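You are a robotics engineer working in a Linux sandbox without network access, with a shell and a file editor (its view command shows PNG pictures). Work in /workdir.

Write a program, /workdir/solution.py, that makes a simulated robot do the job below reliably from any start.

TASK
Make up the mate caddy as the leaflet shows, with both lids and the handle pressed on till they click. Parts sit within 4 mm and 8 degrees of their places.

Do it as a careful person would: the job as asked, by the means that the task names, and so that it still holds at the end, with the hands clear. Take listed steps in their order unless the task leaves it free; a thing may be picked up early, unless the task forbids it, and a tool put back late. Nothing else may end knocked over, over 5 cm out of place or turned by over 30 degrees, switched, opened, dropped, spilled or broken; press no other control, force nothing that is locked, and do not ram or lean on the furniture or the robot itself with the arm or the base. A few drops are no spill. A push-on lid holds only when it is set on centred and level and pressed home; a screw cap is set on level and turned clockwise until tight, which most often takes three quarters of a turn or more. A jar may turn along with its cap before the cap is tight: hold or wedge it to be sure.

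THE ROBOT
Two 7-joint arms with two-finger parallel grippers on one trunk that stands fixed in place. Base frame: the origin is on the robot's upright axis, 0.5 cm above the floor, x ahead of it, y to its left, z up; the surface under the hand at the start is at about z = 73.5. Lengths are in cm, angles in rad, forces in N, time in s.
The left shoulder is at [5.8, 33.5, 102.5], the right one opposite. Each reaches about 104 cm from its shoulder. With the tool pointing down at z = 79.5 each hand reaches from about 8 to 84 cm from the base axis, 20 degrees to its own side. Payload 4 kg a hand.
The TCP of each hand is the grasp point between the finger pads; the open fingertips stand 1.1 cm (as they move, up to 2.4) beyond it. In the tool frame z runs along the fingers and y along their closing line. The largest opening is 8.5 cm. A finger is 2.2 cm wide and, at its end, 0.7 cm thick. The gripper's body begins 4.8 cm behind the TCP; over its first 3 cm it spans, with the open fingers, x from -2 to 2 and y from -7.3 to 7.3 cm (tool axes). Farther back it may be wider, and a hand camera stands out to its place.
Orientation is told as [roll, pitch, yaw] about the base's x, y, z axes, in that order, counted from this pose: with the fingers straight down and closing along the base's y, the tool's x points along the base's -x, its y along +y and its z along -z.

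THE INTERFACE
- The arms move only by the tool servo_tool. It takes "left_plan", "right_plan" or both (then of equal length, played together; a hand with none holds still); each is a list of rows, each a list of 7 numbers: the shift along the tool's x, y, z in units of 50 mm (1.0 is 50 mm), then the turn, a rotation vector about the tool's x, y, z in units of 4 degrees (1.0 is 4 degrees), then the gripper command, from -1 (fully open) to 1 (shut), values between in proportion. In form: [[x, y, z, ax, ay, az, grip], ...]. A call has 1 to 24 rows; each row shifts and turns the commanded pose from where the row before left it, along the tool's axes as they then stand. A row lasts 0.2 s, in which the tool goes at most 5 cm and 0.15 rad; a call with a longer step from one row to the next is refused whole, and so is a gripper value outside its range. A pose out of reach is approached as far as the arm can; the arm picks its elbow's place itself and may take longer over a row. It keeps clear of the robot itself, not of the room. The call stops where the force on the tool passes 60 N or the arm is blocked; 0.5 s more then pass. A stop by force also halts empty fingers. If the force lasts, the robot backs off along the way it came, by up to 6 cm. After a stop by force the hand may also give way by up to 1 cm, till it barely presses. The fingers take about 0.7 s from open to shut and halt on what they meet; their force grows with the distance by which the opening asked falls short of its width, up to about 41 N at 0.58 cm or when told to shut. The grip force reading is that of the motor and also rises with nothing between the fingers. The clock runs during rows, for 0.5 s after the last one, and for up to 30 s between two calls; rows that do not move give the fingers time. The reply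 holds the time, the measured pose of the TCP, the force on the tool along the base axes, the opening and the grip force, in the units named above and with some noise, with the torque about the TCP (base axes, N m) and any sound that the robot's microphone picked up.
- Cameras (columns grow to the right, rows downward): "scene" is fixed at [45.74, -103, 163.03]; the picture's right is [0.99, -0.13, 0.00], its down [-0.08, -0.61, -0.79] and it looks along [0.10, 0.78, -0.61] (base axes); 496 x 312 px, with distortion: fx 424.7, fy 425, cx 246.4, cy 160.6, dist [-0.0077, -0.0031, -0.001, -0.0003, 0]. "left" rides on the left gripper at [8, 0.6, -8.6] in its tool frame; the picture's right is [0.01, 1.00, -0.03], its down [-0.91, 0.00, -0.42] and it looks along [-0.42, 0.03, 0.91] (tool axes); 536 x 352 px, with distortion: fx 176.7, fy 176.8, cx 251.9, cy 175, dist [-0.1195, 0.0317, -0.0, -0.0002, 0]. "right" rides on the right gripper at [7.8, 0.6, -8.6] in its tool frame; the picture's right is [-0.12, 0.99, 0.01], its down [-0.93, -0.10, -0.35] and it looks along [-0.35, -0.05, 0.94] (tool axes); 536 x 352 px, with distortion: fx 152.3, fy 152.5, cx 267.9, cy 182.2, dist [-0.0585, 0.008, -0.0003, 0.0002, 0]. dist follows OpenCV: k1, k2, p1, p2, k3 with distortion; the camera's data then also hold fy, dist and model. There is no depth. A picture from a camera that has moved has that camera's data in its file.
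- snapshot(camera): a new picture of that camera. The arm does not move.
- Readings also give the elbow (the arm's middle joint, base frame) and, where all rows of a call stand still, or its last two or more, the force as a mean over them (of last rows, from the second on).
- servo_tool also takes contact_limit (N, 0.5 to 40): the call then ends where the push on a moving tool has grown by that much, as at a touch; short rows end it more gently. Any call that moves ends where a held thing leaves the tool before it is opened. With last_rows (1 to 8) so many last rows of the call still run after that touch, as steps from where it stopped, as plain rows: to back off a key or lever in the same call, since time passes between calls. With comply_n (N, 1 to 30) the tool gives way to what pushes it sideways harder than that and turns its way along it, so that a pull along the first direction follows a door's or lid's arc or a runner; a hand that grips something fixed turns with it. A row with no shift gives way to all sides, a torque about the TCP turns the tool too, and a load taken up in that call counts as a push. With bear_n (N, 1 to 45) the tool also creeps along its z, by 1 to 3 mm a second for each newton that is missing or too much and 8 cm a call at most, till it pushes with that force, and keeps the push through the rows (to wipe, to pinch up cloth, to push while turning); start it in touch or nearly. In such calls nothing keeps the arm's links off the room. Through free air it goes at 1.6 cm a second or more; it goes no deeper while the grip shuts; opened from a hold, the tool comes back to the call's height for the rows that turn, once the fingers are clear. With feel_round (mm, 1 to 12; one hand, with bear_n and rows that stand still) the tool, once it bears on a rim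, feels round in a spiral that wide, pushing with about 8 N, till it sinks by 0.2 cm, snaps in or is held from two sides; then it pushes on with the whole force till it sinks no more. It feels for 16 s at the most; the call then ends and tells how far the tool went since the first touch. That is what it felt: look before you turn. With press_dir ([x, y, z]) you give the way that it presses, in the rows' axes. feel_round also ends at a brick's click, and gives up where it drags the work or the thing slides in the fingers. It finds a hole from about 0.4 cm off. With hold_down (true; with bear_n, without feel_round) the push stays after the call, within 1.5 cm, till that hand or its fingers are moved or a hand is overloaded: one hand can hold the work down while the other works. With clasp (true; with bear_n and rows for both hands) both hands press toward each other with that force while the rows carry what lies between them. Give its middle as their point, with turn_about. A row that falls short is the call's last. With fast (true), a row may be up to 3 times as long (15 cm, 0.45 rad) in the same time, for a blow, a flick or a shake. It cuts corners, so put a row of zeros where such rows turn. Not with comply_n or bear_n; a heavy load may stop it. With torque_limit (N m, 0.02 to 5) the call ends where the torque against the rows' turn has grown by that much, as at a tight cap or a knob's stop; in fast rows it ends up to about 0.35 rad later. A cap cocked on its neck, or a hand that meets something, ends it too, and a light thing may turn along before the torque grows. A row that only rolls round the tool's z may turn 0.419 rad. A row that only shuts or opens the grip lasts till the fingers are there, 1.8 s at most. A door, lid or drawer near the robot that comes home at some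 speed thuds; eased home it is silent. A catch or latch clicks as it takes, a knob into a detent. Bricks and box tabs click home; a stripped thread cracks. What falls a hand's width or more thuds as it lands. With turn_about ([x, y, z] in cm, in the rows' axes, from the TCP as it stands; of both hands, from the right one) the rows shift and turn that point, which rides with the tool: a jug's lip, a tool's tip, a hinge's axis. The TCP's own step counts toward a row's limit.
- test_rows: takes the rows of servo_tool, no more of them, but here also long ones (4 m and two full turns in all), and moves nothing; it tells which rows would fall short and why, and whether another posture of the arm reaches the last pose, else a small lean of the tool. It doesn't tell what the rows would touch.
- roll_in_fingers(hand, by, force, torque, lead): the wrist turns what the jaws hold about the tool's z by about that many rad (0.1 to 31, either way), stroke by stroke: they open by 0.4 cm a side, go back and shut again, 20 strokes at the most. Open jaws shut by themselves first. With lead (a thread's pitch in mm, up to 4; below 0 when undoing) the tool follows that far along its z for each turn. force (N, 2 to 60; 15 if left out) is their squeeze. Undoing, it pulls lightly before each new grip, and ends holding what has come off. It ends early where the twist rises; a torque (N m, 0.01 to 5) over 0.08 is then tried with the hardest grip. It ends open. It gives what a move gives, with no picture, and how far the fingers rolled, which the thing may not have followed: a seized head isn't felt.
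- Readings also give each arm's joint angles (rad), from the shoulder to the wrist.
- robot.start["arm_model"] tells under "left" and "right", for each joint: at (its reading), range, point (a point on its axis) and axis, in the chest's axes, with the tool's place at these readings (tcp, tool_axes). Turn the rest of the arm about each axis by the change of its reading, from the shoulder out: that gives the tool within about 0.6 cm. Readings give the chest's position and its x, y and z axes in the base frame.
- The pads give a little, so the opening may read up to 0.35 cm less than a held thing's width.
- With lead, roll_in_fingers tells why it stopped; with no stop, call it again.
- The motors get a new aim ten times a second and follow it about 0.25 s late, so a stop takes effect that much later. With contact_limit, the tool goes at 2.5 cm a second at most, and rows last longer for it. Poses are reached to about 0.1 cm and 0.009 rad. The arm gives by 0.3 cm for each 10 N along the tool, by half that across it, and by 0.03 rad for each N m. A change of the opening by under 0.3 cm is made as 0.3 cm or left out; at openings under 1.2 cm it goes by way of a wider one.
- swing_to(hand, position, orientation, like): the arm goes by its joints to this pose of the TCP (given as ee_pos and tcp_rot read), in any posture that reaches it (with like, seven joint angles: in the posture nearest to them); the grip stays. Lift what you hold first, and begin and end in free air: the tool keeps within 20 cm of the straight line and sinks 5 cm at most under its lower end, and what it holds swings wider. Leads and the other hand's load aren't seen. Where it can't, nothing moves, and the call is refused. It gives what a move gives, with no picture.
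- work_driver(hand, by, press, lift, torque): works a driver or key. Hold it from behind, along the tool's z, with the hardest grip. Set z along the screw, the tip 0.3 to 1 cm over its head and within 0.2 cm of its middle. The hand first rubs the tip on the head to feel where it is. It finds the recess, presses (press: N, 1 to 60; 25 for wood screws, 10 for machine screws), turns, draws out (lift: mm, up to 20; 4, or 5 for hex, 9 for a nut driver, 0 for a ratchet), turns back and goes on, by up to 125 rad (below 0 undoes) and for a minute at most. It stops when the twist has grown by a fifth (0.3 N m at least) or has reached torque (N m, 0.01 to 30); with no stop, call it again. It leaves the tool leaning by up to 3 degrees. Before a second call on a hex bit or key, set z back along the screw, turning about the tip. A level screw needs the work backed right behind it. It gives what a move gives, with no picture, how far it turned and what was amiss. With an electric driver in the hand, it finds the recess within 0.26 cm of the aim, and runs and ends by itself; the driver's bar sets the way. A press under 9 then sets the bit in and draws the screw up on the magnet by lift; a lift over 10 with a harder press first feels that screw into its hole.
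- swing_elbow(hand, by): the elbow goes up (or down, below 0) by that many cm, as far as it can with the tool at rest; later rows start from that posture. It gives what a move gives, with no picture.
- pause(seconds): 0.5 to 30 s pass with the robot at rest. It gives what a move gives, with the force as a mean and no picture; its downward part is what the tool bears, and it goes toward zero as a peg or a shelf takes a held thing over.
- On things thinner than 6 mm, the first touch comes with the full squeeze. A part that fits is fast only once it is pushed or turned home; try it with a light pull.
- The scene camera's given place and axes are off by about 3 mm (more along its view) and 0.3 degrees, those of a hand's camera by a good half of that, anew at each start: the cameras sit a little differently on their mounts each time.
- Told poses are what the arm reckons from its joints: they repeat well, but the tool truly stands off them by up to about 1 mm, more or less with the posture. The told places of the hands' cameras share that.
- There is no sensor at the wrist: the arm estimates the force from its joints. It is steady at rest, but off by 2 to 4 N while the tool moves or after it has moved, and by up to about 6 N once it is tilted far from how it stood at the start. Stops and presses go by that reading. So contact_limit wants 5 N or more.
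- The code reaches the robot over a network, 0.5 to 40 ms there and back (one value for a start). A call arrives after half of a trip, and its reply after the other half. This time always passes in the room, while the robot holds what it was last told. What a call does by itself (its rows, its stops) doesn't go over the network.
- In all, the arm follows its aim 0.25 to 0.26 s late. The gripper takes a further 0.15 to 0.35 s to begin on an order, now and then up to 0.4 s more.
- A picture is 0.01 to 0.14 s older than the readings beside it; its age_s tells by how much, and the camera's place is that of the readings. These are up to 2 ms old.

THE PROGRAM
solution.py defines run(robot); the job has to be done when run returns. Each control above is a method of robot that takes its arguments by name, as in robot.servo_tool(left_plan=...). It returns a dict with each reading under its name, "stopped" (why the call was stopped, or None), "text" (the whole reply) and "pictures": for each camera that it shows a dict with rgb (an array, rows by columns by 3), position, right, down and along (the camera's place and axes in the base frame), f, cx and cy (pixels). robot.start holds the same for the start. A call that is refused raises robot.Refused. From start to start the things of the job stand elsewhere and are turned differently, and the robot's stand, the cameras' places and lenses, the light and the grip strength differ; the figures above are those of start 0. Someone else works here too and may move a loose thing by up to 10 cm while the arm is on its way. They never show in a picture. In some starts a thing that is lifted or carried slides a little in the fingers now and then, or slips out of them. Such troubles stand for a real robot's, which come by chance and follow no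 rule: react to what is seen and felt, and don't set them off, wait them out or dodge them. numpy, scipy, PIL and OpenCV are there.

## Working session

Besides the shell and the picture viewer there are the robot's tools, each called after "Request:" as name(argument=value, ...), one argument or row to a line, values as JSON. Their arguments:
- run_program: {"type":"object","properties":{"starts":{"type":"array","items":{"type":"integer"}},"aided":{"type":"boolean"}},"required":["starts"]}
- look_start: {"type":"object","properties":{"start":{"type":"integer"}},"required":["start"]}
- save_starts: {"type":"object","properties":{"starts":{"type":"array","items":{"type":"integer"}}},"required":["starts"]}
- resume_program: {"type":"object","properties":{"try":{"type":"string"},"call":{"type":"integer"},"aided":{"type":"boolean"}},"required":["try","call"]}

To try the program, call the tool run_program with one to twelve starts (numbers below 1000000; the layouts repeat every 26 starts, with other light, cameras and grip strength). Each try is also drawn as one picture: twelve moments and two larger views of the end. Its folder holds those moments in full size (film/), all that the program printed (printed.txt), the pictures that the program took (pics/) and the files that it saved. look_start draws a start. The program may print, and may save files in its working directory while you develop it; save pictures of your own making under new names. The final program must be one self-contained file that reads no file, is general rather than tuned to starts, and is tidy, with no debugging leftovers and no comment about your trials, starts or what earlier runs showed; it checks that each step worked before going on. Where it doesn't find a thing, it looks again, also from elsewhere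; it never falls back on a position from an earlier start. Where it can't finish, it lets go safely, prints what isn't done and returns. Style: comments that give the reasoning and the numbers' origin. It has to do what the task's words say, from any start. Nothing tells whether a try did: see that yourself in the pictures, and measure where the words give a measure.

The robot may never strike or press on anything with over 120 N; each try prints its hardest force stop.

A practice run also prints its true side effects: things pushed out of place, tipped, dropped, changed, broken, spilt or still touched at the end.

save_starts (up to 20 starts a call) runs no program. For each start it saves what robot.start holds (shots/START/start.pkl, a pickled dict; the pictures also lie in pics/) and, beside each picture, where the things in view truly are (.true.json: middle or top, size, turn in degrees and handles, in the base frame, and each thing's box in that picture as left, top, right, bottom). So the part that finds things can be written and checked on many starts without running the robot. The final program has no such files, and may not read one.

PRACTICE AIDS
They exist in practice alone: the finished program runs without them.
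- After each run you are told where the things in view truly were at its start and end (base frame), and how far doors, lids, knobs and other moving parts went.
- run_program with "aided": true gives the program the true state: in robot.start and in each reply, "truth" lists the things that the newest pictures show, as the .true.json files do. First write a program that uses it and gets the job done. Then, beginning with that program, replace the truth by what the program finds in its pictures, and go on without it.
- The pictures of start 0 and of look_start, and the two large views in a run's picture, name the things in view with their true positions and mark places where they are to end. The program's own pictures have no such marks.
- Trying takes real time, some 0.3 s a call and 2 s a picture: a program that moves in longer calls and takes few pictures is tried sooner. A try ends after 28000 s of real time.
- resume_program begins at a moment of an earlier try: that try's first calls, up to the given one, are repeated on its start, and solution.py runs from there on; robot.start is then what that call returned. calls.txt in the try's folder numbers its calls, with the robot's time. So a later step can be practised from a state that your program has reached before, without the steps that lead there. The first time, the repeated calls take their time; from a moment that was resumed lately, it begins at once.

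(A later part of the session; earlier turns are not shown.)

```bash
cd /workdir/dev; cat src/d_arm.py src/e_plan.py
```

```text
# ----------------------------------------------------------------------------
# The arms
# ----------------------------------------------------------------------------

FULL_OPENING = 8.53
TOOL_DOWN = np.diag([-1.0, 1.0, -1.0])  # the tool's axes at roll = pitch = yaw = 0
CAMERA_AT = np.array([8.0, 0.0, -8.5])  # in the tool's axes, as is
GAZE = unit([-0.2, 0, 1])  # the middle of what it sees past the fingers


class Setback(Exception):
    """A try at a step has failed, and the step is to be begun afresh."""

    def __init__(self, why, lost=True):
        super().__init__(why)
        self.lost = lost  # whether the part has to be looked for again


def fingertip(opening):
    """How far the tips stand beyond the TCP. They swing on links of 5.7 cm,
    from 1.1 cm when open to 2.4 cm when shut."""
    return 2.4 - 5.7 + np.sqrt(5.7 ** 2 - (opening / 2 - 0.6) ** 2)


def hand_balls(opening):
    """The hand as balls (x, y, z, radius) in the tool's axes."""
    tip, pad = fingertip(opening), opening / 2
    finger = [(x, pad + 0.4, tip - 0.4 - 0.6 * k, 0.4) for x in (-0.7, 0, 0.7) for k in range(6)]
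    finger += [(0, pad + 0.75, tip - 2.2, 0.7), (0, pad + 0.95, tip - 3.4, 0.9)]
    for x in (-0.8, 0.8):
        finger += [(*p, 1.1) for p in np.linspace((x, pad + 1.1, tip - 5.0), (x, 1.3, -8.0), 4)]
    finger += [(*p, 1.5) for p in np.linspace((0, pad + 2.2, tip - 5.6), (0, 5.2 + 0.1 * pad, -8.5), 4)]
    body = [(x, y, -5.8, 1.1) for x in (-1.2, 1.2) for y in (-1.5, 0, 1.5)]
    body += [(0, 0, -8, 2.6), (0, 0, -10.8, 4.2)] + [(0, 0, z, 4.9) for z in range(-15, -32, -4)]
    fittings = [(9.2, 0, -11.0, 2.6), (6, 0, -13, 2.2), (-5, 0, -12.5, 3.2), (6.5, 3, -18, 3), (6.5, -3, -18, 3)]
    finger = np.array(finger)
    return np.vstack([finger, finger * (1, -1, 1, 1), body, fittings])


def placed_balls(m, balls):
    return np.c_[apply(m, balls[:, :3]), balls[:, 3]]


def tool_axes(yaw, pitch=0.0):
    """Tool down, pitched about its closing line, then turned about the vertical."""
    return turn(UP * yaw) @ turn(EY * pitch) @ TOOL_DOWN


def line(start, end, pace, turn_pace=0.1):
    """Poses from start (left out) to end, at most pace cm apart."""
    step = offset(end, start)
    n = int(max(1, np.ceil(length(step[:3]) / pace), np.ceil(length(step[3:]) / turn_pace)))
    return [nudged(start, step * k / n) for k in range(1, n + 1)]


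class Link:
    """The robot and its latest readings, shared by both arms."""

    def __init__(self, robot):
        self.robot, self.readings = robot, robot.start

    def call(self, control, **arguments):
        self.readings = getattr(self.robot, control)(**arguments)
        return self.readings


class Arm:
    def __init__(self, link, side):
        self.link, self.side = link, side
        start = link.robot.start
        model = start["arm_model"][side]
        joints = np.array(model["point"])
        self.shoulder = np.r_[joints[0, :2], joints[1, 2]] + start["chest position"]
        self.upper, self.fore = length(joints[3] - joints[1]), length(joints[5] - joints[3])
        self.hand = length(model["tcp"] - joints[5])
        self.reach = self.upper + self.fore - 1.5  # leaves the elbow bent by 0.4 rad
        self.mirror = np.sign(self.shoulder[1])  # the right arm's rolling joints count the other way
        self.home = pose(self.shoulder + (22, 9 * self.mirror, 13), tool_axes(np.pi))  # high up and out of the way
        self.aim = self.tool  # the commanded pose, from which rows count
        self.asked = FULL_OPENING
        self.load = None  # the thing in the fingers,
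        self.hold = None  # and its pose in the tool's axes
        self.heard = ""

    def reading(self, name):
        return np.array(self.link.readings[f"{self.side}_{name}"], float)

    @property
    def tool(self):
        return pose(self.reading("ee_pos"),
                    Rotation.from_euler("xyz", self.reading("tcp_rot")).as_matrix() @ TOOL_DOWN)

    @property
    def opening(self):
        return float(self.reading("grip_width"))

    def balls(self):
        """The whole arm as it stands."""
        tool, elbow = self.tool, self.reading("elbow")
        joints = [tool[:3, 3] - self.hand * tool[:3, 2], elbow, self.shoulder, self.shoulder - 28 * UP]
        links = np.vstack([np.linspace(a, b, 9) for a, b in zip(joints, joints[1:])])
        return np.vstack([placed_balls(tool, hand_balls(self.opening)), np.c_[links, np.full(len(links), 5.8)]])

    def posture(self, tools):
        """Joint angles and elbow for tool poses, with the elbow at its highest:
        so the links stay far above the table."""
        y, z = tools[..., :3, 1], tools[..., :3, 2]
        wrist = tools[..., :3, 3] - self.hand * z - self.shoulder
        span, out = length(wrist), unit(wrist * (1, 1, 0))
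        bend = np.arccos(np.clip((span ** 2 - self.upper ** 2 - self.fore ** 2)
                                 / (2 * self.upper * self.fore), -1, 1))
        lift = (np.arccos(wrist[..., 2] / span)
                - np.arctan2(self.fore * np.sin(bend), self.upper + self.fore * np.cos(bend)))
        upper, fore = (np.sin(a)[..., None] * out + np.cos(a)[..., None] * UP for a in (lift, lift + bend))
        elbow_axis, wrist_axis = np.cross(UP, out), unit(np.cross(fore, z))

        def roll(a, b, about):
            return self.mirror * np.arctan2((np.cross(a, b) * about).sum(-1), (a * b).sum(-1))

        angles = [roll(out, EX, UP), lift, 0 * lift, bend, roll(elbow_axis, wrist_axis, fore),
                  np.arccos(np.clip((fore * z).sum(-1), -1, 1)), roll(-wrist_axis, y, z)]
        return np.stack(angles, -1), self.shoulder + self.upper * upper

    def strain(self, tools):
        """0 for an easy pose, growing towards the joints' limits, a straight elbow,
        a straight wrist or the other hand's home, and infinite just short of them."""
        q = np.moveaxis(np.abs(self.posture(tools)[0]), -1, 0)
        wrist = tools[..., :2, 3] - self.hand * tools[..., :2, 2]
        room = length(wrist - self.home[:2, 3] * (1, -1))
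        total = 0.0
        for value, easy, limit in ((q[3], 0.65, 0.38), (q[3], 2.2, 2.45), (q[4], 1.6, 2.6), (q[5], 0.6, 0.3),
                                   (q[5], 1.8, 1.98), (q[6], 2.2, 2.9), (room, 32, 21)):
            share = np.maximum((value - easy) / (limit - easy), 0)
            total = total + np.where(share > 1, np.inf, share ** 2)
        return total

    def drawn_in(self, tools):
        """The poses, each moved level towards the shoulder till it is in reach."""
        wrist = tools[..., :3, 3] - self.hand * tools[..., :3, 2] - self.shoulder
        level = wrist * (1, 1, 0)
        most = np.sqrt(np.maximum(self.reach ** 2 - wrist[..., 2] ** 2, 1))
        return shifted(tools, -unit(level) * np.maximum(length(level) - most, 0)[..., None])

    def moved(self, reply):
        """Book-keeping after any motion. The joints' play puts the tool up to
        1 mm and 0.009 rad off its aim, now this way, now that, so a small
        difference is believed only by half."""
        self.heard += reply["text"].lower()
        miss = offset(self.tool, self.aim)
        small = length(miss[:3]) < 0.3 and length(miss[3:]) < 0.02
        self.aim = nudged(self.aim, miss * (0.5 if small else 1.0))
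        if self.load:
            self.load.pose = self.tool @ self.hold
        return length(miss[:3]) < 1.0 and length(miss[3:]) < 0.06

    def follow(self, poses, **options):
        """Go through the poses, a row for each. False if stopped or short."""
        for first in range(0, len(poses), 24):
            chain = [self.aim, *poses[first:first + 24]]
            steps = [inverse(a) @ b for a, b in zip(chain, chain[1:])]
            grip = float(np.clip(1 - 2 * self.asked / FULL_OPENING, -1, 1))
            rows = [np.r_[s[:3, 3] / 5, turn_vector(s[:3, :3]) / (4 * DEG), grip].tolist() for s in steps]
            reply = self.link.call("servo_tool", **{self.side + "_plan": rows}, **options)
            self.aim = chain[-1]
            if reply["stopped"]:  # the aim then lies on the way, as far as the tool got
                way = [p for a, b in zip(chain, chain[1:]) for p in line(a, b, 0.05, 0.01)]
                self.aim = min(way, key=lambda p, at=self.tool: np.abs(p - at).sum())
            if not self.moved(reply) or reply["stopped"]:
                return False
        return True

    def go(self, tool, pace=1.5, **options):
        return self.follow(line(self.aim, tool, pace), **options)

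    def settle(self, tool, points=((0, 0, 2),), within=0.08):
        """Go to a pose and trim till the given points of the tool are there."""
        for _ in range(4):
            self.go(tool, 1.0)
            if length(apply(self.tool, points) - apply(tool, points)).max() < within:
                break

    def set_opening(self, opening):
        self.asked = min(max(opening, 0.0), FULL_OPENING)
        self.follow([self.aim])

    def swing(self, tool):
        """Go by the joints, into the elbow-up posture."""
        try:
            reply = self.link.call(
                "swing_to", hand=self.side, position=tool[:3, 3].tolist(), like=self.posture(tool)[0].tolist(),
                orientation=Rotation.from_matrix(tool[:3, :3] @ TOOL_DOWN).as_euler("xyz").tolist())
        except self.link.robot.Refused:
            return False
        self.aim = tool
        return self.moved(reply)

    def raise_elbow(self):
        """Rows let the elbow drift; put it back where the plans expect it."""
        if self.posture(self.tool)[1][2] - self.reading("elbow")[2] > 2.5:
            try:
                self.moved(self.link.call("swing_elbow", hand=self.side, by=20))
            except self.link.robot.Refused:
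                pass


# ----------------------------------------------------------------------------
# Planning: grasps, ways and viewpoints
# ----------------------------------------------------------------------------

@dataclass
class Grasp:
    tool: np.ndarray  # the tool's pose in the part's axes
    width: float
    cost: float
    kind: tuple  # grasps of one kind differ only by a symmetry of the part
    firm: bool = True  # False: good for carrying it, not for fitting it


@dataclass
class Plan:
    arm: Arm
    grasp: Grasp
    goal: np.ndarray  # the pose in which the part is to be set down
    cost: float
    final: bool  # False: only put down on the table, to be taken anew


@dataclass
class Stage:
    """A pose in which a part can be left."""
    pose: np.ndarray
    costs: np.ndarray  # of each grasp there, for each arm
    onward: float  # the cost of getting it from there to its seat


PITCHES = np.array([0, 10, -10, 20, -20, 30, -30, 40, -40, 50, -50, 62, -62]) * DEG


def pinch(centre, depth, width, yaw, pitch):
    """The tool's pose for a pinch at `centre`. The pads' lowest corner lies
    `depth` lower, and their level section through the centre is centred on it."""
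    slope = max(np.tan(abs(pitch)), 1e-6)
    outer = min(depth * slope, 2.5)
    inner = max(-depth / slope, outer - 2.2 / np.cos(pitch))
    side = -np.sign(pitch) or 1.0  # the lowest corner's side, along the tool's x
    corner = centre + turn(UP * yaw) @ (side * (outer + inner) / 2, 0, -depth)
    axes = tool_axes(yaw, pitch)
    return pose(corner - axes @ (1.1 * side, 0, fingertip(width)), axes)


def pitch_cost(pitch):
    return (pitch / (22 * DEG)) ** 2


def round_grasps(scale, toppled, holds, lying_hold=None):
    """Pinches across the axis. A hold is the height, the depth and the width of
    one. A toppled part is taken aslant, so that the hand also clears the table
    once it has turned the part upright."""
    spins = [pose(axes=turn(UP * k * 15 * DEG)) for k in range(24)]
    grasps = []
    for rank, (height, depth, width) in enumerate(np.array(holds) * scale):
        grasps += [Grasp(spin @ pinch(height * UP, depth, width, 0, pitch), width, 2 * rank + pitch_cost(pitch),
                         (rank, pitch)) for pitch in PITCHES for spin in spins]
    if toppled and lying_hold:
        height, depth, width = np.array(lying_hold) * scale
        grasps += [Grasp(spin @ pose(axes=ON_SIDE.T) @ pinch(height * EX, depth, width, yaw, pitch * np.cos(yaw)),
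                         width, 1, (height, pitch, yaw))
                   for pitch in np.array([0, 20, 30, 40, 50]) * DEG for yaw in (0, np.pi) for spin in spins]
    return grasps


def plate_grasps(scale, toppled):
    """The plate is too wide for the jaws, and fingers on its rim would foul the
    box, so it is pinched by a web between two wells. The tips go right through
    where there is room below."""
    grasps = []
    for (xa, ra), (xb, rb) in zip(WELLS, WELLS[1:]):
        x, width = (xa + ra + xb - rb) / 2 * scale, (xb - rb - xa - ra) * scale
        for pitch, yaw, through in itertools.product(PITCHES[:9], (np.pi / 2, -np.pi / 2), (True, False)):
            depth = 0.55 + 0.9 * abs(np.sin(pitch)) if through else 0.22 * scale
            grasps.append(Grasp(pinch(np.array([x, 0, 0.3 * scale]), depth, width, yaw, pitch), width,
                                pitch_cost(pitch) * (1 if through else 3) + 0.3 * abs(x) - 1.0 * through,
                                (len(grasps),)))
    return grasps


def handle_grasps(scale, toppled):
    """Pinches on the middle of the bar. Straight from above the bar would hide
    the legs from the hand's camera, so the hand is rolled about it. A finger
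    can't get under a bar that lies on the table, so a toppled handle is stood
    up by one of its legs."""
    bar, width = pose(BAR_HEIGHT * scale * UP), 1.8 * scale
    ends = [pose(axes=turn(UP * yaw)) for yaw in (0, np.pi)]
    grasps = [Grasp(end @ bar @ pose(axes=turn(EX * roll)) @ pinch(np.zeros(3), 1.5, width, 0, pitch), width,
                    pitch_cost(pitch) + ((abs(roll) - 25 * DEG) / (15 * DEG)) ** 2, (pitch, roll))
              for pitch in PITCHES[:9] for roll in np.array([25, -25, 35, -35, 50, -50]) * DEG for end in ends]
    if toppled:
        flat, leg = TOPPLED[HANDLE], 0.5 * scale
        for end, yaw in itertools.product(ends, (0, np.pi)):
            lying = end @ pose(axes=flat.T)
            grasps += [Grasp(lying @ pinch(flat @ bar[:3, 3], 0.75 * scale, width, yaw, pitch), width, 1,
                             ("bar", yaw, pitch), False) for pitch in PITCHES[:7]]
            grasps += [Grasp(lying @ pinch(flat @ (x, 0, 12.5) * scale, 0.75 * scale, leg, yaw - np.pi / 2,
                                           pitch * np.cos(yaw)), leg, 1, (x, yaw, pitch), False)
                       for x in (13.05, -13.05) for pitch in np.array([20, 30, 40, 50]) * DEG]
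    return grasps


@dataclass
class Step:
    """How one part goes into the caddy; lengths at scale 1."""
    seat: np.ndarray  # its origin in the box's axes
    entry: float  # how far above that it begins to go in
    grasps: Callable
    spare: float  # by how much the jaws open wider than it, to take it
    stand_off: float  # how far the hand backs away till the tips are clear of it
< truncated lines 317-348 >
... while they are lined up
LIFT = 2.0  # cm by which a part is first raised
BLOCKED = 1e5  # the cost of a way that touches something


def backed(tools, by):
    return shifted(tools, -by * tools[..., :3, 2])


class Planner:
    def __init__(self, scene, arms):
        self.scene, self.arms = scene, arms

    def clearance(self, tools, balls, skip=(), table=True):
        """For each tool pose, the least gap between its balls and anything."""
        points = apply(tools, balls[:, :3])
        gaps = points[..., 2] - self.scene.table if table else np.full(points.shape[:2], np.inf)
        for thing in self.scene.known():
            if thing not in skip:
                gaps = np.minimum(gaps, thing.distance(points, 8.0))
        return (gaps - balls[:, 3]).min(1)

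    def gap_to_arm(self, arm, tools, other):
        """The least gap between an arm in these poses and the other as it stands."""
        wrists, elbows = backed(tools, arm.hand)[:, :3, 3], arm.posture(tools)[1]
        links = np.vstack([np.linspace(a, b, 6).reshape(-1, 3) for a, b in ((wrists, elbows), (elbows, arm.shoulder))])
        balls = self.moving_balls(arm)
        tree = cKDTree(other.balls()[:, :3])
        return min((tree.query(apply(tools, balls[:, :3]))[0] - balls[:, 3]).min(),
                   tree.query(links)[0].min() - 5.8) - 5.8

    @staticmethod
    def moving_balls(arm):
        balls = hand_balls(arm.opening)
        if arm.load:
            skin = arm.load.skin(arm.hold)
            balls = np.vstack([balls, np.c_[skin, np.full(len(skin), 0.1)]])
        return balls

    def place(self, part):
        """Where the leaflet wants it."""
        return self.scene.box.pose @ pose(STEPS[part.name].seat * part.scale)

    def seat(self, part):
        """Where it will go in: the part that takes it has some play of its own."""
        step, place = STEPS[part.name], self.place(part)
        if not step.guide:
            return place
        mouth = apply(self.scene.things[step.guide].pose, (step.seat - STEPS[step.guide].seat) * part.scale)
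        return shifted(place, (mouth - place[:3, 3]) * (1, 1, 0))

    def free_spots(self, part, attitude, count):
        """Poses in which it could be put down, well clear of the rest and near
        the middle of what the hands reach: that many for each of its turns."""
        spots = np.mgrid[36:76:3.0, -42:43:3.0, 0:1].reshape(3, -1).T
        chosen = []
        for yaw in range(0, 1 if part.round and attitude[2, 2] > 0.9 else 360, 45):
            at = part.placed(turn(UP * yaw * DEG) @ attitude, self.scene.table * UP)
            points = part.skin(at) + spots[:, None]
            gaps = np.min([thing.distance(points, 8.0) for thing in self.scene.known(part)]
                          + [self.scene.inside_edge(points) - 3], (0, 2))
            costs = np.where(gaps > 2.5, 0.1 * length(spots - (50, 0, 0)) - np.minimum(gaps, 9), np.inf)
            for _ in range(count):
                if np.isfinite(costs.min()):
                    chosen.append(shifted(at, spots[costs.argmin()]))
                    costs[length(spots - spots[costs.argmin()]) < 10] = np.inf
        return chosen

    def lift(self, arm):
        """How far the load has to go straight up to come free."""
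        rises = np.arange(LIFT, 9, 0.5)
        points = apply(arm.load.pose, arm.load.shape.points * arm.load.scale) + rises[:, None, None] * UP
        gaps = np.min([thing.distance(points) for thing in self.scene.known(arm.load)], (0, 2))
        return rises[np.minimum(gaps, 1.0).argmax()]

    def grasp_costs(self, arm, part, grasps, at, rise, spare):
        """The cost of each grasp on the part in pose `at`: infinite unless the
        hand can get there, back away and raise the part."""
        step = STEPS[part.name]
        tools = at @ np.array([g.tool for g in grasps])
        stations = [tools, backed(tools, step.stand_off / 2), backed(tools, step.stand_off)]
        costs = np.max([arm.strain(t) for t in (*stations, shifted(tools, rise * UP))], 0)
        costs += 0.3 * pitch_cost(np.pi - lean(tools))
        widths = np.array([g.width for g in grasps])
        for width in np.unique(widths[np.isfinite(costs)]):
            rows = (widths == width) & np.isfinite(costs)
            balls = hand_balls(min(width + spare, FULL_OPENING))
            gap = np.min([self.clearance(t[rows], balls, [part, self.scene.rest], False) for t in stations], 0)
            shut = hand_balls(width)
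            heights = apply(tools[rows], shut[:, :3])[..., 2] - shut[:, 3] - self.scene.table
            low = (heights < np.where(shut[:, 3] > 0.5, 0.5, -0.05)).any(1)  # only the tips may graze the table
            costs[rows] += np.where(low | (gap < 0.05), np.inf, 2.5 * np.maximum(1.2 - gap, 0) ** 2)
        return costs

    def transfer(self, grasps, at, takes, stage):
        """The best plan from pose `at` to a stage, given each arm's costs of taking
        the part. It may be put down in any pose that its symmetry makes the same.
        Where it is only put on the table, an awkward grasp matters less."""
        tools = np.array([g.tool for g in grasps])
        kinds = {}
        for k, grasp in enumerate(grasps):
            kinds.setdefault(grasp.kind, []).append(k)
        kinds = np.array(list(kinds.values()))
        first, second = kinds[:, :, None], kinds[:, None, :]
        before, after = (np.array([arm.posture(m @ tools)[0][:, 6] for arm in self.arms]) for m in (at, stage.pose))
        costs = ((takes + [g.cost for g in grasps])[:, first] + stage.costs[:, second]
                 + 0.15 * np.abs(before[:, first] - after[:, second]))
        side, kind, i, j = np.unravel_index(costs.argmin(), costs.shape)
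        final = stage.onward == 0
        return Plan(self.arms[side], grasps[kinds[kind, i]],
                    stage.pose @ tools[kinds[kind, j]] @ inverse(tools[kinds[kind, i]]),
                    costs.min() * (1 if final else 0.5) + stage.onward, final)

    def plan(self, part, failed=()):
        """The next move that gets a part to its seat. Where no one grasp serves
        well at both ends, it is first stood on a free patch of table; a toppled
        part may even have to be laid down another way round before that."""
        step, toppled = STEPS[part.name], lean(part.pose) > 1 and part.shape in TOPPLED
        if toppled and part.round:  # count its turn about its axis from where it touches the table
            axis = part.pose[:3, 2]
            level = unit(np.cross(UP, axis))
            part.pose = pose(part.pose[:3, 3], np.c_[np.cross(level, axis), level, axis])
        grasps = step.grasps(part.scale, toppled)

        def costs(at, rise=LIFT, spare=step.spare):
            return np.array([self.grasp_costs(arm, part, grasps, at, rise, spare) for arm in self.arms])

        def cheapest(at, takes, stages):
            plans = [self.transfer(grasps, at, takes, stage) for stage in stages]
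            return min(plans, key=lambda plan: plan.cost)

        takes = costs(part.pose)
        for tried in failed:
            takes[self.arms.index(tried.arm)] += [1.5 * (g.kind == tried.grasp.kind) for g in grasps]
        seat = self.seat(part)
        puts = np.where([g.firm for g in grasps], costs(seat, step.entry * part.scale + HOVER, 1.0), np.inf)
        stages = [Stage(seat, puts, 0.0)]
        detour = {BOMBILLA: 30.0, HANDLE: 9.0}.get(part.shape, 3.0)  # these two topple easily
        for attitude, count in [(np.eye(3), 6 if part.round else 3)] + [(TOPPLED.get(part.shape), 2)] * int(toppled):
            if cheapest(part.pose, takes, stages).cost < 1.7 * detour:
                break
            spots = [(spot, costs(spot)) for spot in self.free_spots(part, attitude, count)]
            stages += [Stage(spot, there, cheapest(spot, there, stages).cost + detour) for spot, there in spots]
            detour = 3.0
        best = cheapest(part.pose, takes, stages)
        if np.isinf(best.cost):
            raise Setback("no hand can get at it")
        return best

    def can_put(self, arm, tool):
        """Whether the hand itself has room and reach in that pose."""
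        return (self.clearance(tool[None], hand_balls(arm.opening), [arm.load, self.scene.rest])[0] > -0.25
                and length((arm.drawn_in(tool) - tool)[:3, 3]) < 0.5)

    def refuge(self, arm):
        """A free spot at which the hand could put down what it holds, as it holds it."""
        part = arm.load
        attitude = TOPPLED.get(part.shape) if part.shape is BOMBILLA or lean(part.pose) > 1 else None
        spots = self.free_spots(part, np.eye(3) if attitude is None else attitude, 3)
        spins = range(0, 360, 30 if part.round else 180)
        grasps = [Grasp(pose(axes=turn(UP * spin * DEG)) @ inverse(arm.hold), arm.opening, 0, ()) for spin in spins]
        options = [(cost, spot @ grasp.tool @ arm.hold) for spot in spots
                   for grasp, cost in zip(grasps, self.grasp_costs(arm, part, grasps, spot, LIFT, 1.0))]
        cost, spot = min(options, key=lambda option: option[0], default=(np.inf, None))
        return spot if np.isfinite(cost) else None

    def sweep(self, arm, start, end, bow):
        """Poses from start to end on a level way, bowed sideways by `bow` cm,
        turning the way round that the last joint allows."""
        def headed(m):
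            tilt = turn(unit(np.cross(-UP, m[:3, 2])) * (np.pi - lean(m)))
            x = tilt.T @ m[:3, 0]
            return np.arctan2(x[1], x[0]), turn_vector(tilt)

        (yaw_a, tilt_a), (yaw_b, tilt_b) = headed(start), headed(end)
        qa, qb = arm.posture(start)[0], arm.posture(end)[0]
        by_joints = -arm.mirror * (qb[6] - qa[6] + qb[0] - qa[0] + 0.5 * (qb[4] - qa[4]))
        spin = by_joints + (yaw_b - yaw_a - by_joints + np.pi) % (2 * np.pi) - np.pi
        rest = turn_vector(turn(-UP * spin) @ end[:3, :3] @ start[:3, :3].T)
        chord = (end - start)[:3, 3] * (1, 1, 0)
        aside = np.cross(UP, unit(chord + 1e-6 * EY))
        n = int(max(2, (length(chord) + 2 * abs(bow)) / 2.5, (abs(spin) + length(rest)) / 0.12)) + 1
        poses = []
        for u in np.linspace(0, 1, n + 1):
            if arm.load:  # the load stays upright
                axes = turn(UP * spin * u) @ turn(rest * u) @ start[:3, :3]
            else:
                axes = turn(tilt_a + (tilt_b - tilt_a) * u) @ turn(UP * spin * u) @ turn(-tilt_a) @ start[:3, :3]
            poses.append(pose(start[:3, 3] + chord * u + aside * bow * np.sin(np.pi * u), axes))
        return np.array(poses)

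    def way(self, arm, end, bow):
        """The cheapest heights along one sweep: a shortest path through a grid
        of stations by heights. A load is carried low, so that it can't fall
        far; an empty hand travels above everything."""
        start = arm.aim
        sweep = self.sweep(arm, start, end, bow)
        low, high = sorted([start[2, 3], end[2, 3]])
        heights = np.r_[np.linspace(low, high, int((high - low) / 2) + 2),
                        np.arange(high + 2, max(self.scene.table + 42, high + 3), 2.0)]
        grid = np.repeat(sweep[:, None], len(heights), 1)
        grid[..., 2, 3] = heights
        grid = arm.drawn_in(grid).reshape(-1, 4, 4)
        index = np.arange(len(grid)).reshape(len(sweep), -1)
        first = index[0, np.abs(heights - start[2, 3]).argmin()]
        last = index[-1, np.abs(heights - end[2, 3]).argmin()]
        balls = self.moving_balls(arm)
        gap = self.clearance(grid, balls, [arm.load], False)
        above = (apply(grid, balls[:, :3])[..., 2] - balls[:, 3]).min(1) - self.scene.table
        gap = np.minimum(gap, above + 1.5)
        costs = 1 + np.minimum(arm.strain(grid), 300) + 3 * np.maximum(3 - gap, 0) ** 2
        costs[index[1:]] += BLOCKED * (gap[index[1:]] < 0.5)  # straight up is always a way out
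        costs += 0.3 * np.maximum(above, 0) if arm.load else 0.1 * np.maximum(20 - above, 0)
        costs[[first, last]] = 1
        pairs = [(index[:, :-1], index[:, 1:]), (index[:, 1:], index[:, :-1]), (index[:-1], index[1:]),
                 (index[:-1, :-1], index[1:, 1:]), (index[:-1, 1:], index[1:, :-1])]
        a, b = (np.concatenate([pair[k].ravel() for pair in pairs]) for k in (0, 1))
        weights = costs[b] * (1 + 0.1 * length(grid[a, :3, 3] - grid[b, :3, 3]))
        total, before = dijkstra(csr_matrix((weights, (a, b)), (len(grid),) * 2), indices=first,
                                 return_predecessors=True)
        nodes = [last]
        while before[nodes[-1]] != first:
            nodes.append(before[nodes[-1]])
        return total[last], [*grid[nodes[:0:-1]], end]

    def route(self, arm, end):
        bows = (0, 9, -9, 18, -18) if arm.load else (0,)
        cost, nodes = min((self.way(arm, end, bow) for bow in bows), key=lambda w: w[0])
        if cost > BLOCKED:
            cost, nodes = min((self.way(arm, end, bow) for bow in (13, -13, 27, -27)), key=lambda w: w[0])
        if cost > BLOCKED:
            raise Setback("there is no clear way")
        return [p for a, b in zip([arm.aim] + nodes, nodes) for p in line(a, b, 4.8, 0.145)]

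    def viewpoint(self, arm, target, distance, taken, other):
        """An easy pose from which the hand's camera has a clear view of a point,
        from another side than the views taken. With `other`, that arm stays
        where it is."""
        tilts = [np.zeros(3)] + [t for angle in (14, 28, 42, 56) for t in circle(angle * DEG, 18 * DEG)[0]]
        axes = (turn(tilts)[:, None] @ np.array([tool_axes(k * 30 * DEG) for k in range(12)])).reshape(-1, 3, 3)
        tools = np.tile(np.eye(4), (len(axes), 1, 1))
        tools[:, :3, :3], tools[:, :3, 3] = axes, target - axes @ (CAMERA_AT + distance * GAZE)
        costs = arm.strain(tools) + 0.15 * pitch_cost(np.pi - lean(tools))
        costs += 0.05 * np.abs(arm.posture(tools)[0][:, 6] - arm.posture(arm.aim)[0][6])
        for view in taken:
            angle = np.arccos(np.clip(axes @ GAZE @ unit(target - view.eye), -1, 1))
            costs += 4 * np.maximum(1 - angle / (40 * DEG), 0)
            costs += 0.6 * np.maximum(axes[:, :, 1] @ view.pose[:3, 0], 0) ** 2
        balls = hand_balls(FULL_OPENING)
        rows = np.argsort(costs)[:min(300, np.isfinite(costs).sum())]
        sight = np.c_[CAMERA_AT + np.linspace(3, distance - 5, 12)[:, None] * GAZE, np.zeros(12)]
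        costs[rows] += 3 * (self.clearance(tools[rows], sight) < 0.8)
        if other:
            body = other.balls()
            gaps = length(apply(tools[rows], sight[:, :3])[:, :, None] - body[:, :3]) - body[:, 3]
            costs[rows] += 5 * (gaps.min((1, 2)) < 0.5)
        for tool in tools[rows[np.argsort(costs[rows])]]:
            if self.clearance(tool[None], balls)[0] > 3.5 and not (other and self.gap_to_arm(arm, tool[None], other) < 2):
                return tool
        raise Setback("there is no place to look from")
```

```bash
cd /workdir/dev; cat src/f_job.py devtail.py
```

```text
# ----------------------------------------------------------------------------
# The job
# ----------------------------------------------------------------------------

# Where the hands stop to look over the table (x, y to the arm's own side, z):
# first round, and those made while something is still missing.
ROUNDS = [[(40, 42, 103), (64, 42, 103), (64, 13, 103), (40, 13, 103)],
          [(52, 48, 100), (70, 28, 104), (52, 22, 100), (52, 2, 100)],
          [(34, 28, 100), (56, 34, 110), (70, 6, 104)]]
# How the aim is varied, in the box's axes, from one try at putting a part in to
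# the next. The tightest fit, that of the handle's legs, has 0.12 cm to spare.
NUDGES = np.array([(0, 0, 0), (0, 0, 0), (0, 1, 0), (0, -1, 0), (1, 2, 0), (-1, -2, 0), (-1, 1, 0), (1, -1, 0)]) * 0.16
PRESSES = (12, 18, 25, 33, 40, 45)  # N; rising to the hardest that a push fit needs
TRIES = 10  # for each part


class Job:
    def __init__(self, robot):
        link = Link(robot)
        self.arms = [Arm(link, "left"), Arm(link, "right")]
        self.scene = Scene(link, self.arms)
        self.planner = Planner(self.scene, self.arms)

    # --- getting about ---

    def other(self, arm):
        return self.arms[arm is self.arms[0]]

    def travel(self, arm, end):
        other = self.other(arm)
        for _ in range(2):
            route = self.planner.route(arm, end)
            if (length(offset(other.aim, other.home)[:3]) > 2 and end is not arm.home
                    and self.planner.gap_to_arm(arm, np.array(route), other) < (1 if other.load else 6)):
                if other.load:
                    raise Setback("the other arm is in the way")
                self.travel(other, other.home)
            done = arm.follow(route)
            self.check_load(arm)
            arm.raise_elbow()
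            if done:
                return
        raise Setback("the arm didn't get there")

    @staticmethod
    def check_load(arm):
        if arm.load and arm.opening < 0.12:
            arm.load = None
            raise Setback("it slipped out of the fingers")

    # --- looking ---

    def glance(self, arm):
        """The hand's picture and the scene's. Pictures lag, so stand still first."""
        arm.follow([arm.aim])
        self.check_load(arm)
        return [self.scene.picture(arm.side), self.scene.picture("scene")]

    def look_round(self, arm, target, count, distance=27):
        """Pictures of a point from that many sides, as far as the arm gets there."""
        other, views = self.other(arm), []
        arm.asked = FULL_OPENING
        for _ in range(count):
            with suppress(Setback):
                self.travel(arm, self.planner.viewpoint(arm, target, distance, views, other if other.load else None))
                arm.follow([arm.aim])
                views.append(self.scene.picture(arm.side))
        return views

    def look_closely(self, thing):
        arm = min(self.arms, key=lambda arm: length(arm.shoulder - thing.middle()))
        return self.look_round(arm, thing.middle(), 3, 30) + [self.scene.picture("scene")]

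    def make_round(self, stops):
        """The hand leans outwards by as much as its camera looks back."""
        views = []
        for arm in self.arms:
            arm.asked = FULL_OPENING
            for x, y, z in stops:
                arm.go(pose((x, y * arm.mirror, z), tool_axes(np.pi, 26 * DEG)), 4.5)
                arm.follow([arm.aim])
                views.append(self.scene.picture(arm.side))
            arm.go(arm.home, 4.5)
        return views + [self.scene.picture("scene")]

    def survey(self):
        """Find everything; then gauge the cameras by close pictures of the box."""
        scene, views = self.scene, []
        for arm in self.arms:
            arm.go(shifted(arm.aim, max(105 - arm.aim[2, 3], 0) * UP), 4)
            if not arm.swing(arm.home):
                self.travel(arm, arm.home)
        for stops in ROUNDS:
            if scene.missing():
                views += self.make_round(stops)
                scene.take_stock(views)
        missing = [thing.name for thing in scene.missing() if thing.name in STEPS or thing is scene.box]
        if missing:
            raise Setback("not found: " + ", ".join(missing))
        close = [view for arm in self.arms[::-1] for view in self.look_round(arm, scene.box.middle(), 4)]
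        scene.calibrate(views + close)
        for thing in (scene.box, scene.plate):
            scene.check_ends(thing, views + close)

    def find(self, thing):
        """Look for a thing that isn't where it was: round there, then everywhere."""
        last = thing.pose
        thing.pose = shifted(last, (self.scene.table - thing.bottom(last)) * UP)
        views = self.look_closely(thing)
        thing.pose = last
        if self.scene.recover(thing, views, 30):
            return
        for stops in ROUNDS:
            self.park()
            if self.scene.recover(thing, self.make_round(stops), 90):
                return
        raise Setback(f"the {thing.name} can't be found")

    def watch(self, arm, thing):
        """Look till two looks in a row agree on where it is, since someone may
        be moving it just now. Whether it was seen."""
        for _ in range(8):
            before = thing.pose
            if not self.scene.review(self.glance(arm), thing):
                return False
            if thing.apart(thing.pose, before) < 0.5:
                break
        return True

    # --- handling a part ---

    def take(self, part, plan):
        arm, grasp, step = plan.arm, plan.grasp, STEPS[part.name]
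        arm.asked = min(grasp.width + step.spare, FULL_OPENING)
        planned = part.pose
        near = backed(planned @ grasp.tool, step.stand_off)
        for station in (arm.drawn_in(shifted(near, 8 * UP)), near):
            self.travel(arm, station)
            if not self.watch(arm, part):
                raise Setback("it isn't where it was")
            if part.apart(part.pose, planned) > 1.2:
                raise Setback("it has been moved", lost=False)
        aimed = part.pose
        tool = aimed @ grasp.tool
        arm.settle(backed(tool, step.stand_off - 1), within=0.15)
        if not arm.go(tool, 0.5, contact_limit=7):
            arm.go(backed(arm.aim, 0.08))
        # The plate may lie on a rib of its rest, which stops the tips early.
        blocked = (tool - arm.tool)[:3, 3] @ tool[:3, 2] > (1.0 if part.shape is PLATE else 0.5)
        self.watch(arm, part)
        if blocked or length((part.pose - aimed) @ grasp.tool[:, 3]) > 0.5:
            arm.go(backed(tool, step.stand_off), 1.0)
            raise Setback("the fingers met something" if blocked else "it has been moved", lost=blocked)
        arm.set_opening(grasp.width + 0.3)
        arm.set_opening(0)
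        if abs(arm.opening - grasp.width) > 0.55 or arm.opening < 0.12:
            self.release(arm, part)
            raise Setback("the fingers didn't get it")
        arm.load, arm.hold = part, inverse(arm.tool) @ part.pose
        arm.hold[1, 3] -= (arm.hold @ grasp.tool)[1, 3]  # the jaws have centred it
        arm.go(arm.drawn_in(shifted(arm.aim, self.planner.lift(arm) * UP)), 0.7)
        self.scene.inspect_load(arm, self.glance(arm))

    @staticmethod
    def release(arm, part):
        """Let go by degrees, since a sudden release from the full squeeze kicks
        a light thing aside, and draw the fingers off."""
        width = arm.opening
        arm.load = None
        for extra in (-0.33, 0.0, 0.35, 1.0):
            if width + extra > 0.3:
                arm.set_opening(width + extra)
        arm.go(backed(arm.aim, STEPS[part.name].stand_off), 1.0)

    def set_down(self, arm, spot):
        """Put the load on the table at that spot; with None, on whatever is below."""
        part = arm.load
        if spot is not None:
            self.travel(arm, arm.drawn_in(shifted(spot @ inverse(arm.hold), 4 * UP)))
            self.scene.inspect_load(arm, self.glance(arm))
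            arm.go(shifted(spot @ inverse(arm.hold), 1.0 * UP), 1.0)
        arm.go(shifted(arm.aim, (self.scene.table - 0.3 - part.bottom(part.pose)) * UP), 0.3, contact_limit=6)
        self.release(arm, part)

    def line_up(self, arm, helped):
        """See afresh how the part sits in the fingers and where its seat is. One
        camera tells depth poorly, so in doubt the other hand looks on from the side."""
        scene, part, helper = self.scene, arm.load, self.other(arm)
        views = []
        if helped:
            views = self.look_round(helper, part.pose[:3, 3], 2, 30)
            self.travel(helper, helper.home)
        views += self.glance(arm)
        sure = scene.inspect_load(arm, views) & scene.review(views, scene.box)
        if STEPS[part.name].guide:
            scene.inspect(scene.things[STEPS[part.name].guide], views)
        if not sure and not helped:
            self.line_up(arm, True)

    def insert(self, arm, spin):
        """Put the load into its seat, turned there by `spin`, and press it home."""
        part = arm.load
        step = STEPS[part.name]
        entry = step.entry * part.scale
        ends = np.array([part.shape.low, part.shape.high]) * EX * part.scale

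        def tool_at(height, nudge=np.zeros(3)):
            return self.planner.seat(part) @ pose(nudge + height * UP) @ spin @ inverse(arm.hold)

        arm.heard = ""
        self.travel(arm, arm.drawn_in(tool_at(entry + HOVER + 2.5)))  # it may have slid down on the way
        self.line_up(arm, False)
        for attempt, nudge in enumerate(NUDGES):
            for look in range(4):
                hover = tool_at(entry + HOVER)
                if not self.planner.can_put(arm, tool_at(0)):
                    raise Setback("it can't go in as it is held")
                if length(offset(hover, arm.aim)[:2]) > 4:
                    self.travel(arm, hover)
                arm.go(hover, 1.0)
                self.line_up(arm, attempt in (1, 4) and look == 0)
                if part.apart(part.pose, tool_at(entry + HOVER) @ arm.hold) < 0.6:
                    break
            arm.settle(tool_at(entry + HOVER / 2, nudge), apply(arm.hold, ends), 0.1)
            arm.go(tool_at(-0.4, nudge), 0.4, contact_limit=8)
            self.check_load(arm)
            # What clicks stops a little short till it is pressed; on a rim it stops far higher.
            is_in = (arm.tool - tool_at(0))[2, 3] < (0.5 * entry if step.clicks else 0.45)
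            if is_in and (not step.clicks or self.press(arm)):
                return
            if "snap" in arm.heard:
                return
            arm.go(shifted(arm.aim, (tool_at(entry + HOVER) - arm.aim)[2, 3] * UP), 1.0)
        raise Setback("it won't go in")

    def press(self, arm):
        """Press straight down, ever harder, till it clicks. Whether it did."""
        for force in PRESSES:
            if "snap" not in arm.heard:
                self.check_load(arm)
                arm.follow([arm.aim] * 4, bear_n=force, press_dir=(arm.aim[:3, :3].T @ -UP).tolist())
        return "snap" in arm.heard

    def in_place(self, part, views):
        """Whether it is seen within the task's 4 mm and 8 degrees of its place."""
        place = self.planner.place(part)
        return (self.scene.inspect(part, views, 4) and lean(part.pose) < 8 * DEG
                and length(part.middle() - part.middle(place)) < 0.4)

    def fit_part(self, part):
        failed = []
        for _ in range(TRIES):
            plan = None
            try:
                plan = self.planner.plan(part, failed)
                spin = inverse(self.planner.seat(part)) @ plan.goal
                self.take(part, plan)
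                if not plan.final:
                    self.set_down(plan.arm, plan.goal)
                    continue
                self.insert(plan.arm, spin)
                self.release(plan.arm, part)
                for look in (partial(self.glance, plan.arm), partial(self.look_closely, part)):
                    views = look()
                    self.scene.track(self.scene.box, views)
                    if self.in_place(part, views):
                        part.seated = True
                        return
                raise Setback("it doesn't sit as it should")
            except Setback as setback:
                print(f"{part.name}: {setback}")
                self.empty_hands()
                if setback.lost:
                    failed += [plan] * bool(plan)
                    self.find(part)
        raise Setback(f"gave up on the {part.name}")

    def empty_hands(self):
        for arm in self.arms:
            if arm.load:
                with suppress(Setback):
                    self.set_down(arm, self.planner.refuge(arm))
            if arm.load:
                self.set_down(arm, None)

    def park(self):
        for arm in sorted(self.arms, key=lambda arm: length(arm.aim[:3, 3] - arm.home[:3, 3])):
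            with suppress(Setback):
                self.travel(arm, arm.home)

    def work(self):
        parts = [self.scene.things[name] for name in STEPS]
        try:
            self.survey()
            for part in parts:
                self.fit_part(part)
            views = self.look_closely(self.scene.box)
            self.scene.track(self.scene.box, views)
            for part in parts:
                part.seated = self.in_place(part, views)
        except Setback as setback:
            print(setback)
        self.empty_hands()
        self.park()
        undone = [part.name for part in parts if not part.seated]
        print("Not done: " + ", ".join(undone) if undone else "The caddy is made up.")


def run(robot):
    Job(robot).work()

# ======================= development only =======================
import pickle, time, traceback, sys
def true_scale(T): return (T['mate caddy box']['size'][0]+T['caddy handle']['size'][0]+T['well plate']['size'][0])/(27.6+26.7+23.06)
SH={'mate caddy box':BOX,'well plate':PLATE,'yerba tin':TIN,'sugar tin':TIN,'yerba tin lid':LID,'sugar tin lid':LID,'mate gourd':GOURD,'bombilla':BOMBILLA,'caddy handle':HANDLE,'parts board':BOARD,'leaflet':LEAFLET}
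def true_pose(t,sc,table=None,T=None):
    R=turn(UP*t['yaw']*DEG)
    if t['name']=='leaflet': return pose([*t['centre'][:2],t['foot_top_z'][0]],R)@pose((0,-t['size'][1]/2,0))
    return pose(np.array(t['centre'])-R@SH[t['name']].middle*sc,R)
class Spy:
    def __init__(s,r):
        s.r=r; s.start=r.start; s.Refused=r.Refused; s.T={}; s.n=0; s.last=r.start; s.log=[]; s.job=s.part=s.phase=None; s.t0=time.time(); s.fresh=set()
        s.note(r.start,'start',{}); s.log.append(dict(n=0,name='start',reply=r.start,T=dict(s.T)))
    def note(s,rep,name,kw):
        if name!='snapshot': s.fresh=set()
        for t in rep.get('truth') or []:
            o=s.T.get(t['name']); s.T[t['name']]=t; s.fresh.add(t['name'])
            held=[a for a in (s.job.arms if s.job else []) if a.load and a.load.name==t['name']]
            if o and not held and (length(np.subtract(o['centre'],t['centre']))>.25 or abs(o['tilt']-t['tilt'])>2):
                print(f'      MOVED {t["name"]}',o['centre'],o['yaw'],o['tilt'],'->',t['centre'],t['yaw'],t['tilt'])
    def __getattr__(s,name):
        def f(**kw):
            try: rep=getattr(s.r,name)(**kw)
            except s.r.Refused as e:
                print('REFUSED',name,e); raise
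            s.n+=1
            if name not in('snapshot','test_rows'):
                s.last=rep; sd=kw.get('hand') or ('left' if 'left_plan' in kw else 'right')
                extra=[l for l in rep['text'].split('\n') if not l.startswith(('left_','right_','chest','clock'))]
                print(f'   #{s.n} {rep["clock"]} {name[:7]} {sd[0]} n={len(kw.get(sd+"_plan",[]))}',*[f'{k[:4]}={v}' for k,v in kw.items() if k in('contact_limit','bear_n','feel_round')],rep[sd+'_ee_pos'],'F',rep[sd+'_ft_force'],'w',rep[sd+'_grip_width'],'q',np.round(rep[sd+'_joint angles'],1).tolist(),' | '.join(extra)[:260].replace('the force on the tool changed by as much as was asked; the commanded pose now lies on the row\'s line, as far along as the tool got','TOUCH'))
            s.note(rep,name,kw)
            if name=='snapshot':
                sc=s.job.scene
                s.log.append(dict(n=s.n,name=kw['camera'],reply=rep,readings={k:v for k,v in s.last.items() if k not in('pictures','truth','text')},T=dict(s.T),fresh=set(s.fresh),part=s.part,phase=s.phase,
                  loads={a.side:(a.load.name,a.hold) for a in s.job.arms if a.load},poses={n:(t.pose,t.scale,t.seated) for n,t in sc.things.items()},trims={k:c.trim.copy() for k,c in sc.cameras.items()},table=sc.table,edges=sc.edges,rest=sc.rest.pose))
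            return {k:v for k,v in rep.items() if k!='truth'}
        return f
def wrap(obj,name,after=None,before=None):
    f=getattr(obj,name)
    def g(*a,**k):
        if before: before(*a,**k)
        t=time.process_time(); r=f(*a,**k)
        if after: after(r,time.process_time()-t,*a,**k)
        return r
    setattr(obj,name,g)
def meddle(job,spy): pass
def run(robot):
    np.set_printoptions(precision=2,suppress=True,linewidth=200)
    spy=Spy(robot); job=spy.job=Job(spy); S=job.scene; sups=[]; old={}
    def ph(p,get):
        def g(*a,**k): spy.phase=p; spy.part=get(*a).name; print('==',p,spy.part)
        return g
    wrap(job,'take',before=ph('take',lambda p,pl:p)); wrap(job,'insert',before=ph('insert',lambda a,s:a.load)); wrap(job,'set_down',before=ph('set_down',lambda a,s:a.load)); wrap(job,'find',before=ph('find',lambda p:p))
    def verr(t):
        if t.name not in spy.fresh: return f'at {t.middle()} lean {lean(t.pose)/DEG:.1f}'
        T=spy.T[t.name]; e=t.middle()-T['centre']; y=(np.arctan2(t.pose[1,0],t.pose[0,0])/DEG-T['yaw']+90)%180-90
        return f'err {e} lean {lean(t.pose)/DEG:.1f}/{T["tilt"]}'+('' if t.round else f' dyaw {y:.1f}')+(' BIGERR' if length(e)>.35 else '')
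    wrap(S,'fit',lambda r,t,*a,**k:sups.append(r))
    def pre(t): sups.clear(); old[0]=t.pose
    def post(tag,t,r,cpu,show=True):
        d=t.apart(t.pose,old[0])
        if show or d>0 or len(sups)>1: print(f'      {tag} [{len(spy.log)-1}] {t.name}: {"" if r else "UNSEEN "}{sups[0].support:.2f}({sups[0].count})'+(f'/{max(sups[1:]).support:.2f}' if len(sups)>1 else '')+f' d {d:.2f}',verr(t),f'cpu {cpu:.1f}')
    wrap(S,'track',lambda r,c,t,v,cl=True:post('track' if cl else 'side',t,r,c,cl),lambda t,*a:pre(t))
    wrap(S,'inspect',lambda r,c,t,*a:post('insp',t,r,c),lambda t,*a:pre(t))
    wrap(S,'recover',lambda r,c,t,*a:post('RECOVER',t,r,c),lambda t,*a:pre(t))
    wrap(S,'inspect_load',lambda r,c,a,v:post('load',a.load,r,c),lambda a,v:pre(a.load))
    def result(r,c,t,v):
        T=spy.T; name=t.name; b=S.box.pose; out=f'RESULT {name} {r} seen {(t.middle()-t.middle(job.planner.place(t)))@b[:3,:3]} {lean(t.pose)/DEG:.1f}'
        if name in T:
            b=true_pose(T['mate caddy box'],spy.sc); u=T[name]
            out+=f' true {apply(inverse(b),u["centre"])-(SH[name].middle+STEPS[name].seat)*spy.sc} {u["tilt"]}'
        print(out)
    wrap(job,'in_place',result)
    def surveyed(*a):
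        if spy.T: spy.sc=true_scale(spy.T)
        print('SURVEY table',round(S.table,2),'scale',round(S.box.scale,3))
        for t in S.known(S.rest): print('   stock',t.name,verr(t).replace('BIGERR','') if t.shape in(LEAFLET,BOARD) else verr(t))
    wrap(job,'survey',surveyed)
    wrap(job.planner,'plan',lambda p,t,part,*a:print('PLAN',part.name,p.arm.side,[k if isinstance(k,str) else round(float(k),2) for k in p.grasp.kind],'lean',round(180-lean(part.pose@p.grasp.tool)/DEG),round(180-lean(p.goal@p.grasp.tool)/DEG),'cost',round(p.cost,2),'final',p.final,'' if p.final else f'to {p.goal[:3,3]} {lean(p.goal)/DEG:.0f}','cpu',round(t,1)))
    meddle(job,spy)
    try: job.work()
    except Exception: traceback.print_exc(file=sys.stdout)
    pickle.dump(spy.log,open('log.pkl','wb'))
    print('END real',round(time.time()-spy.t0),'cpu',round(time.process_time()))
    print(' '*2500)
```

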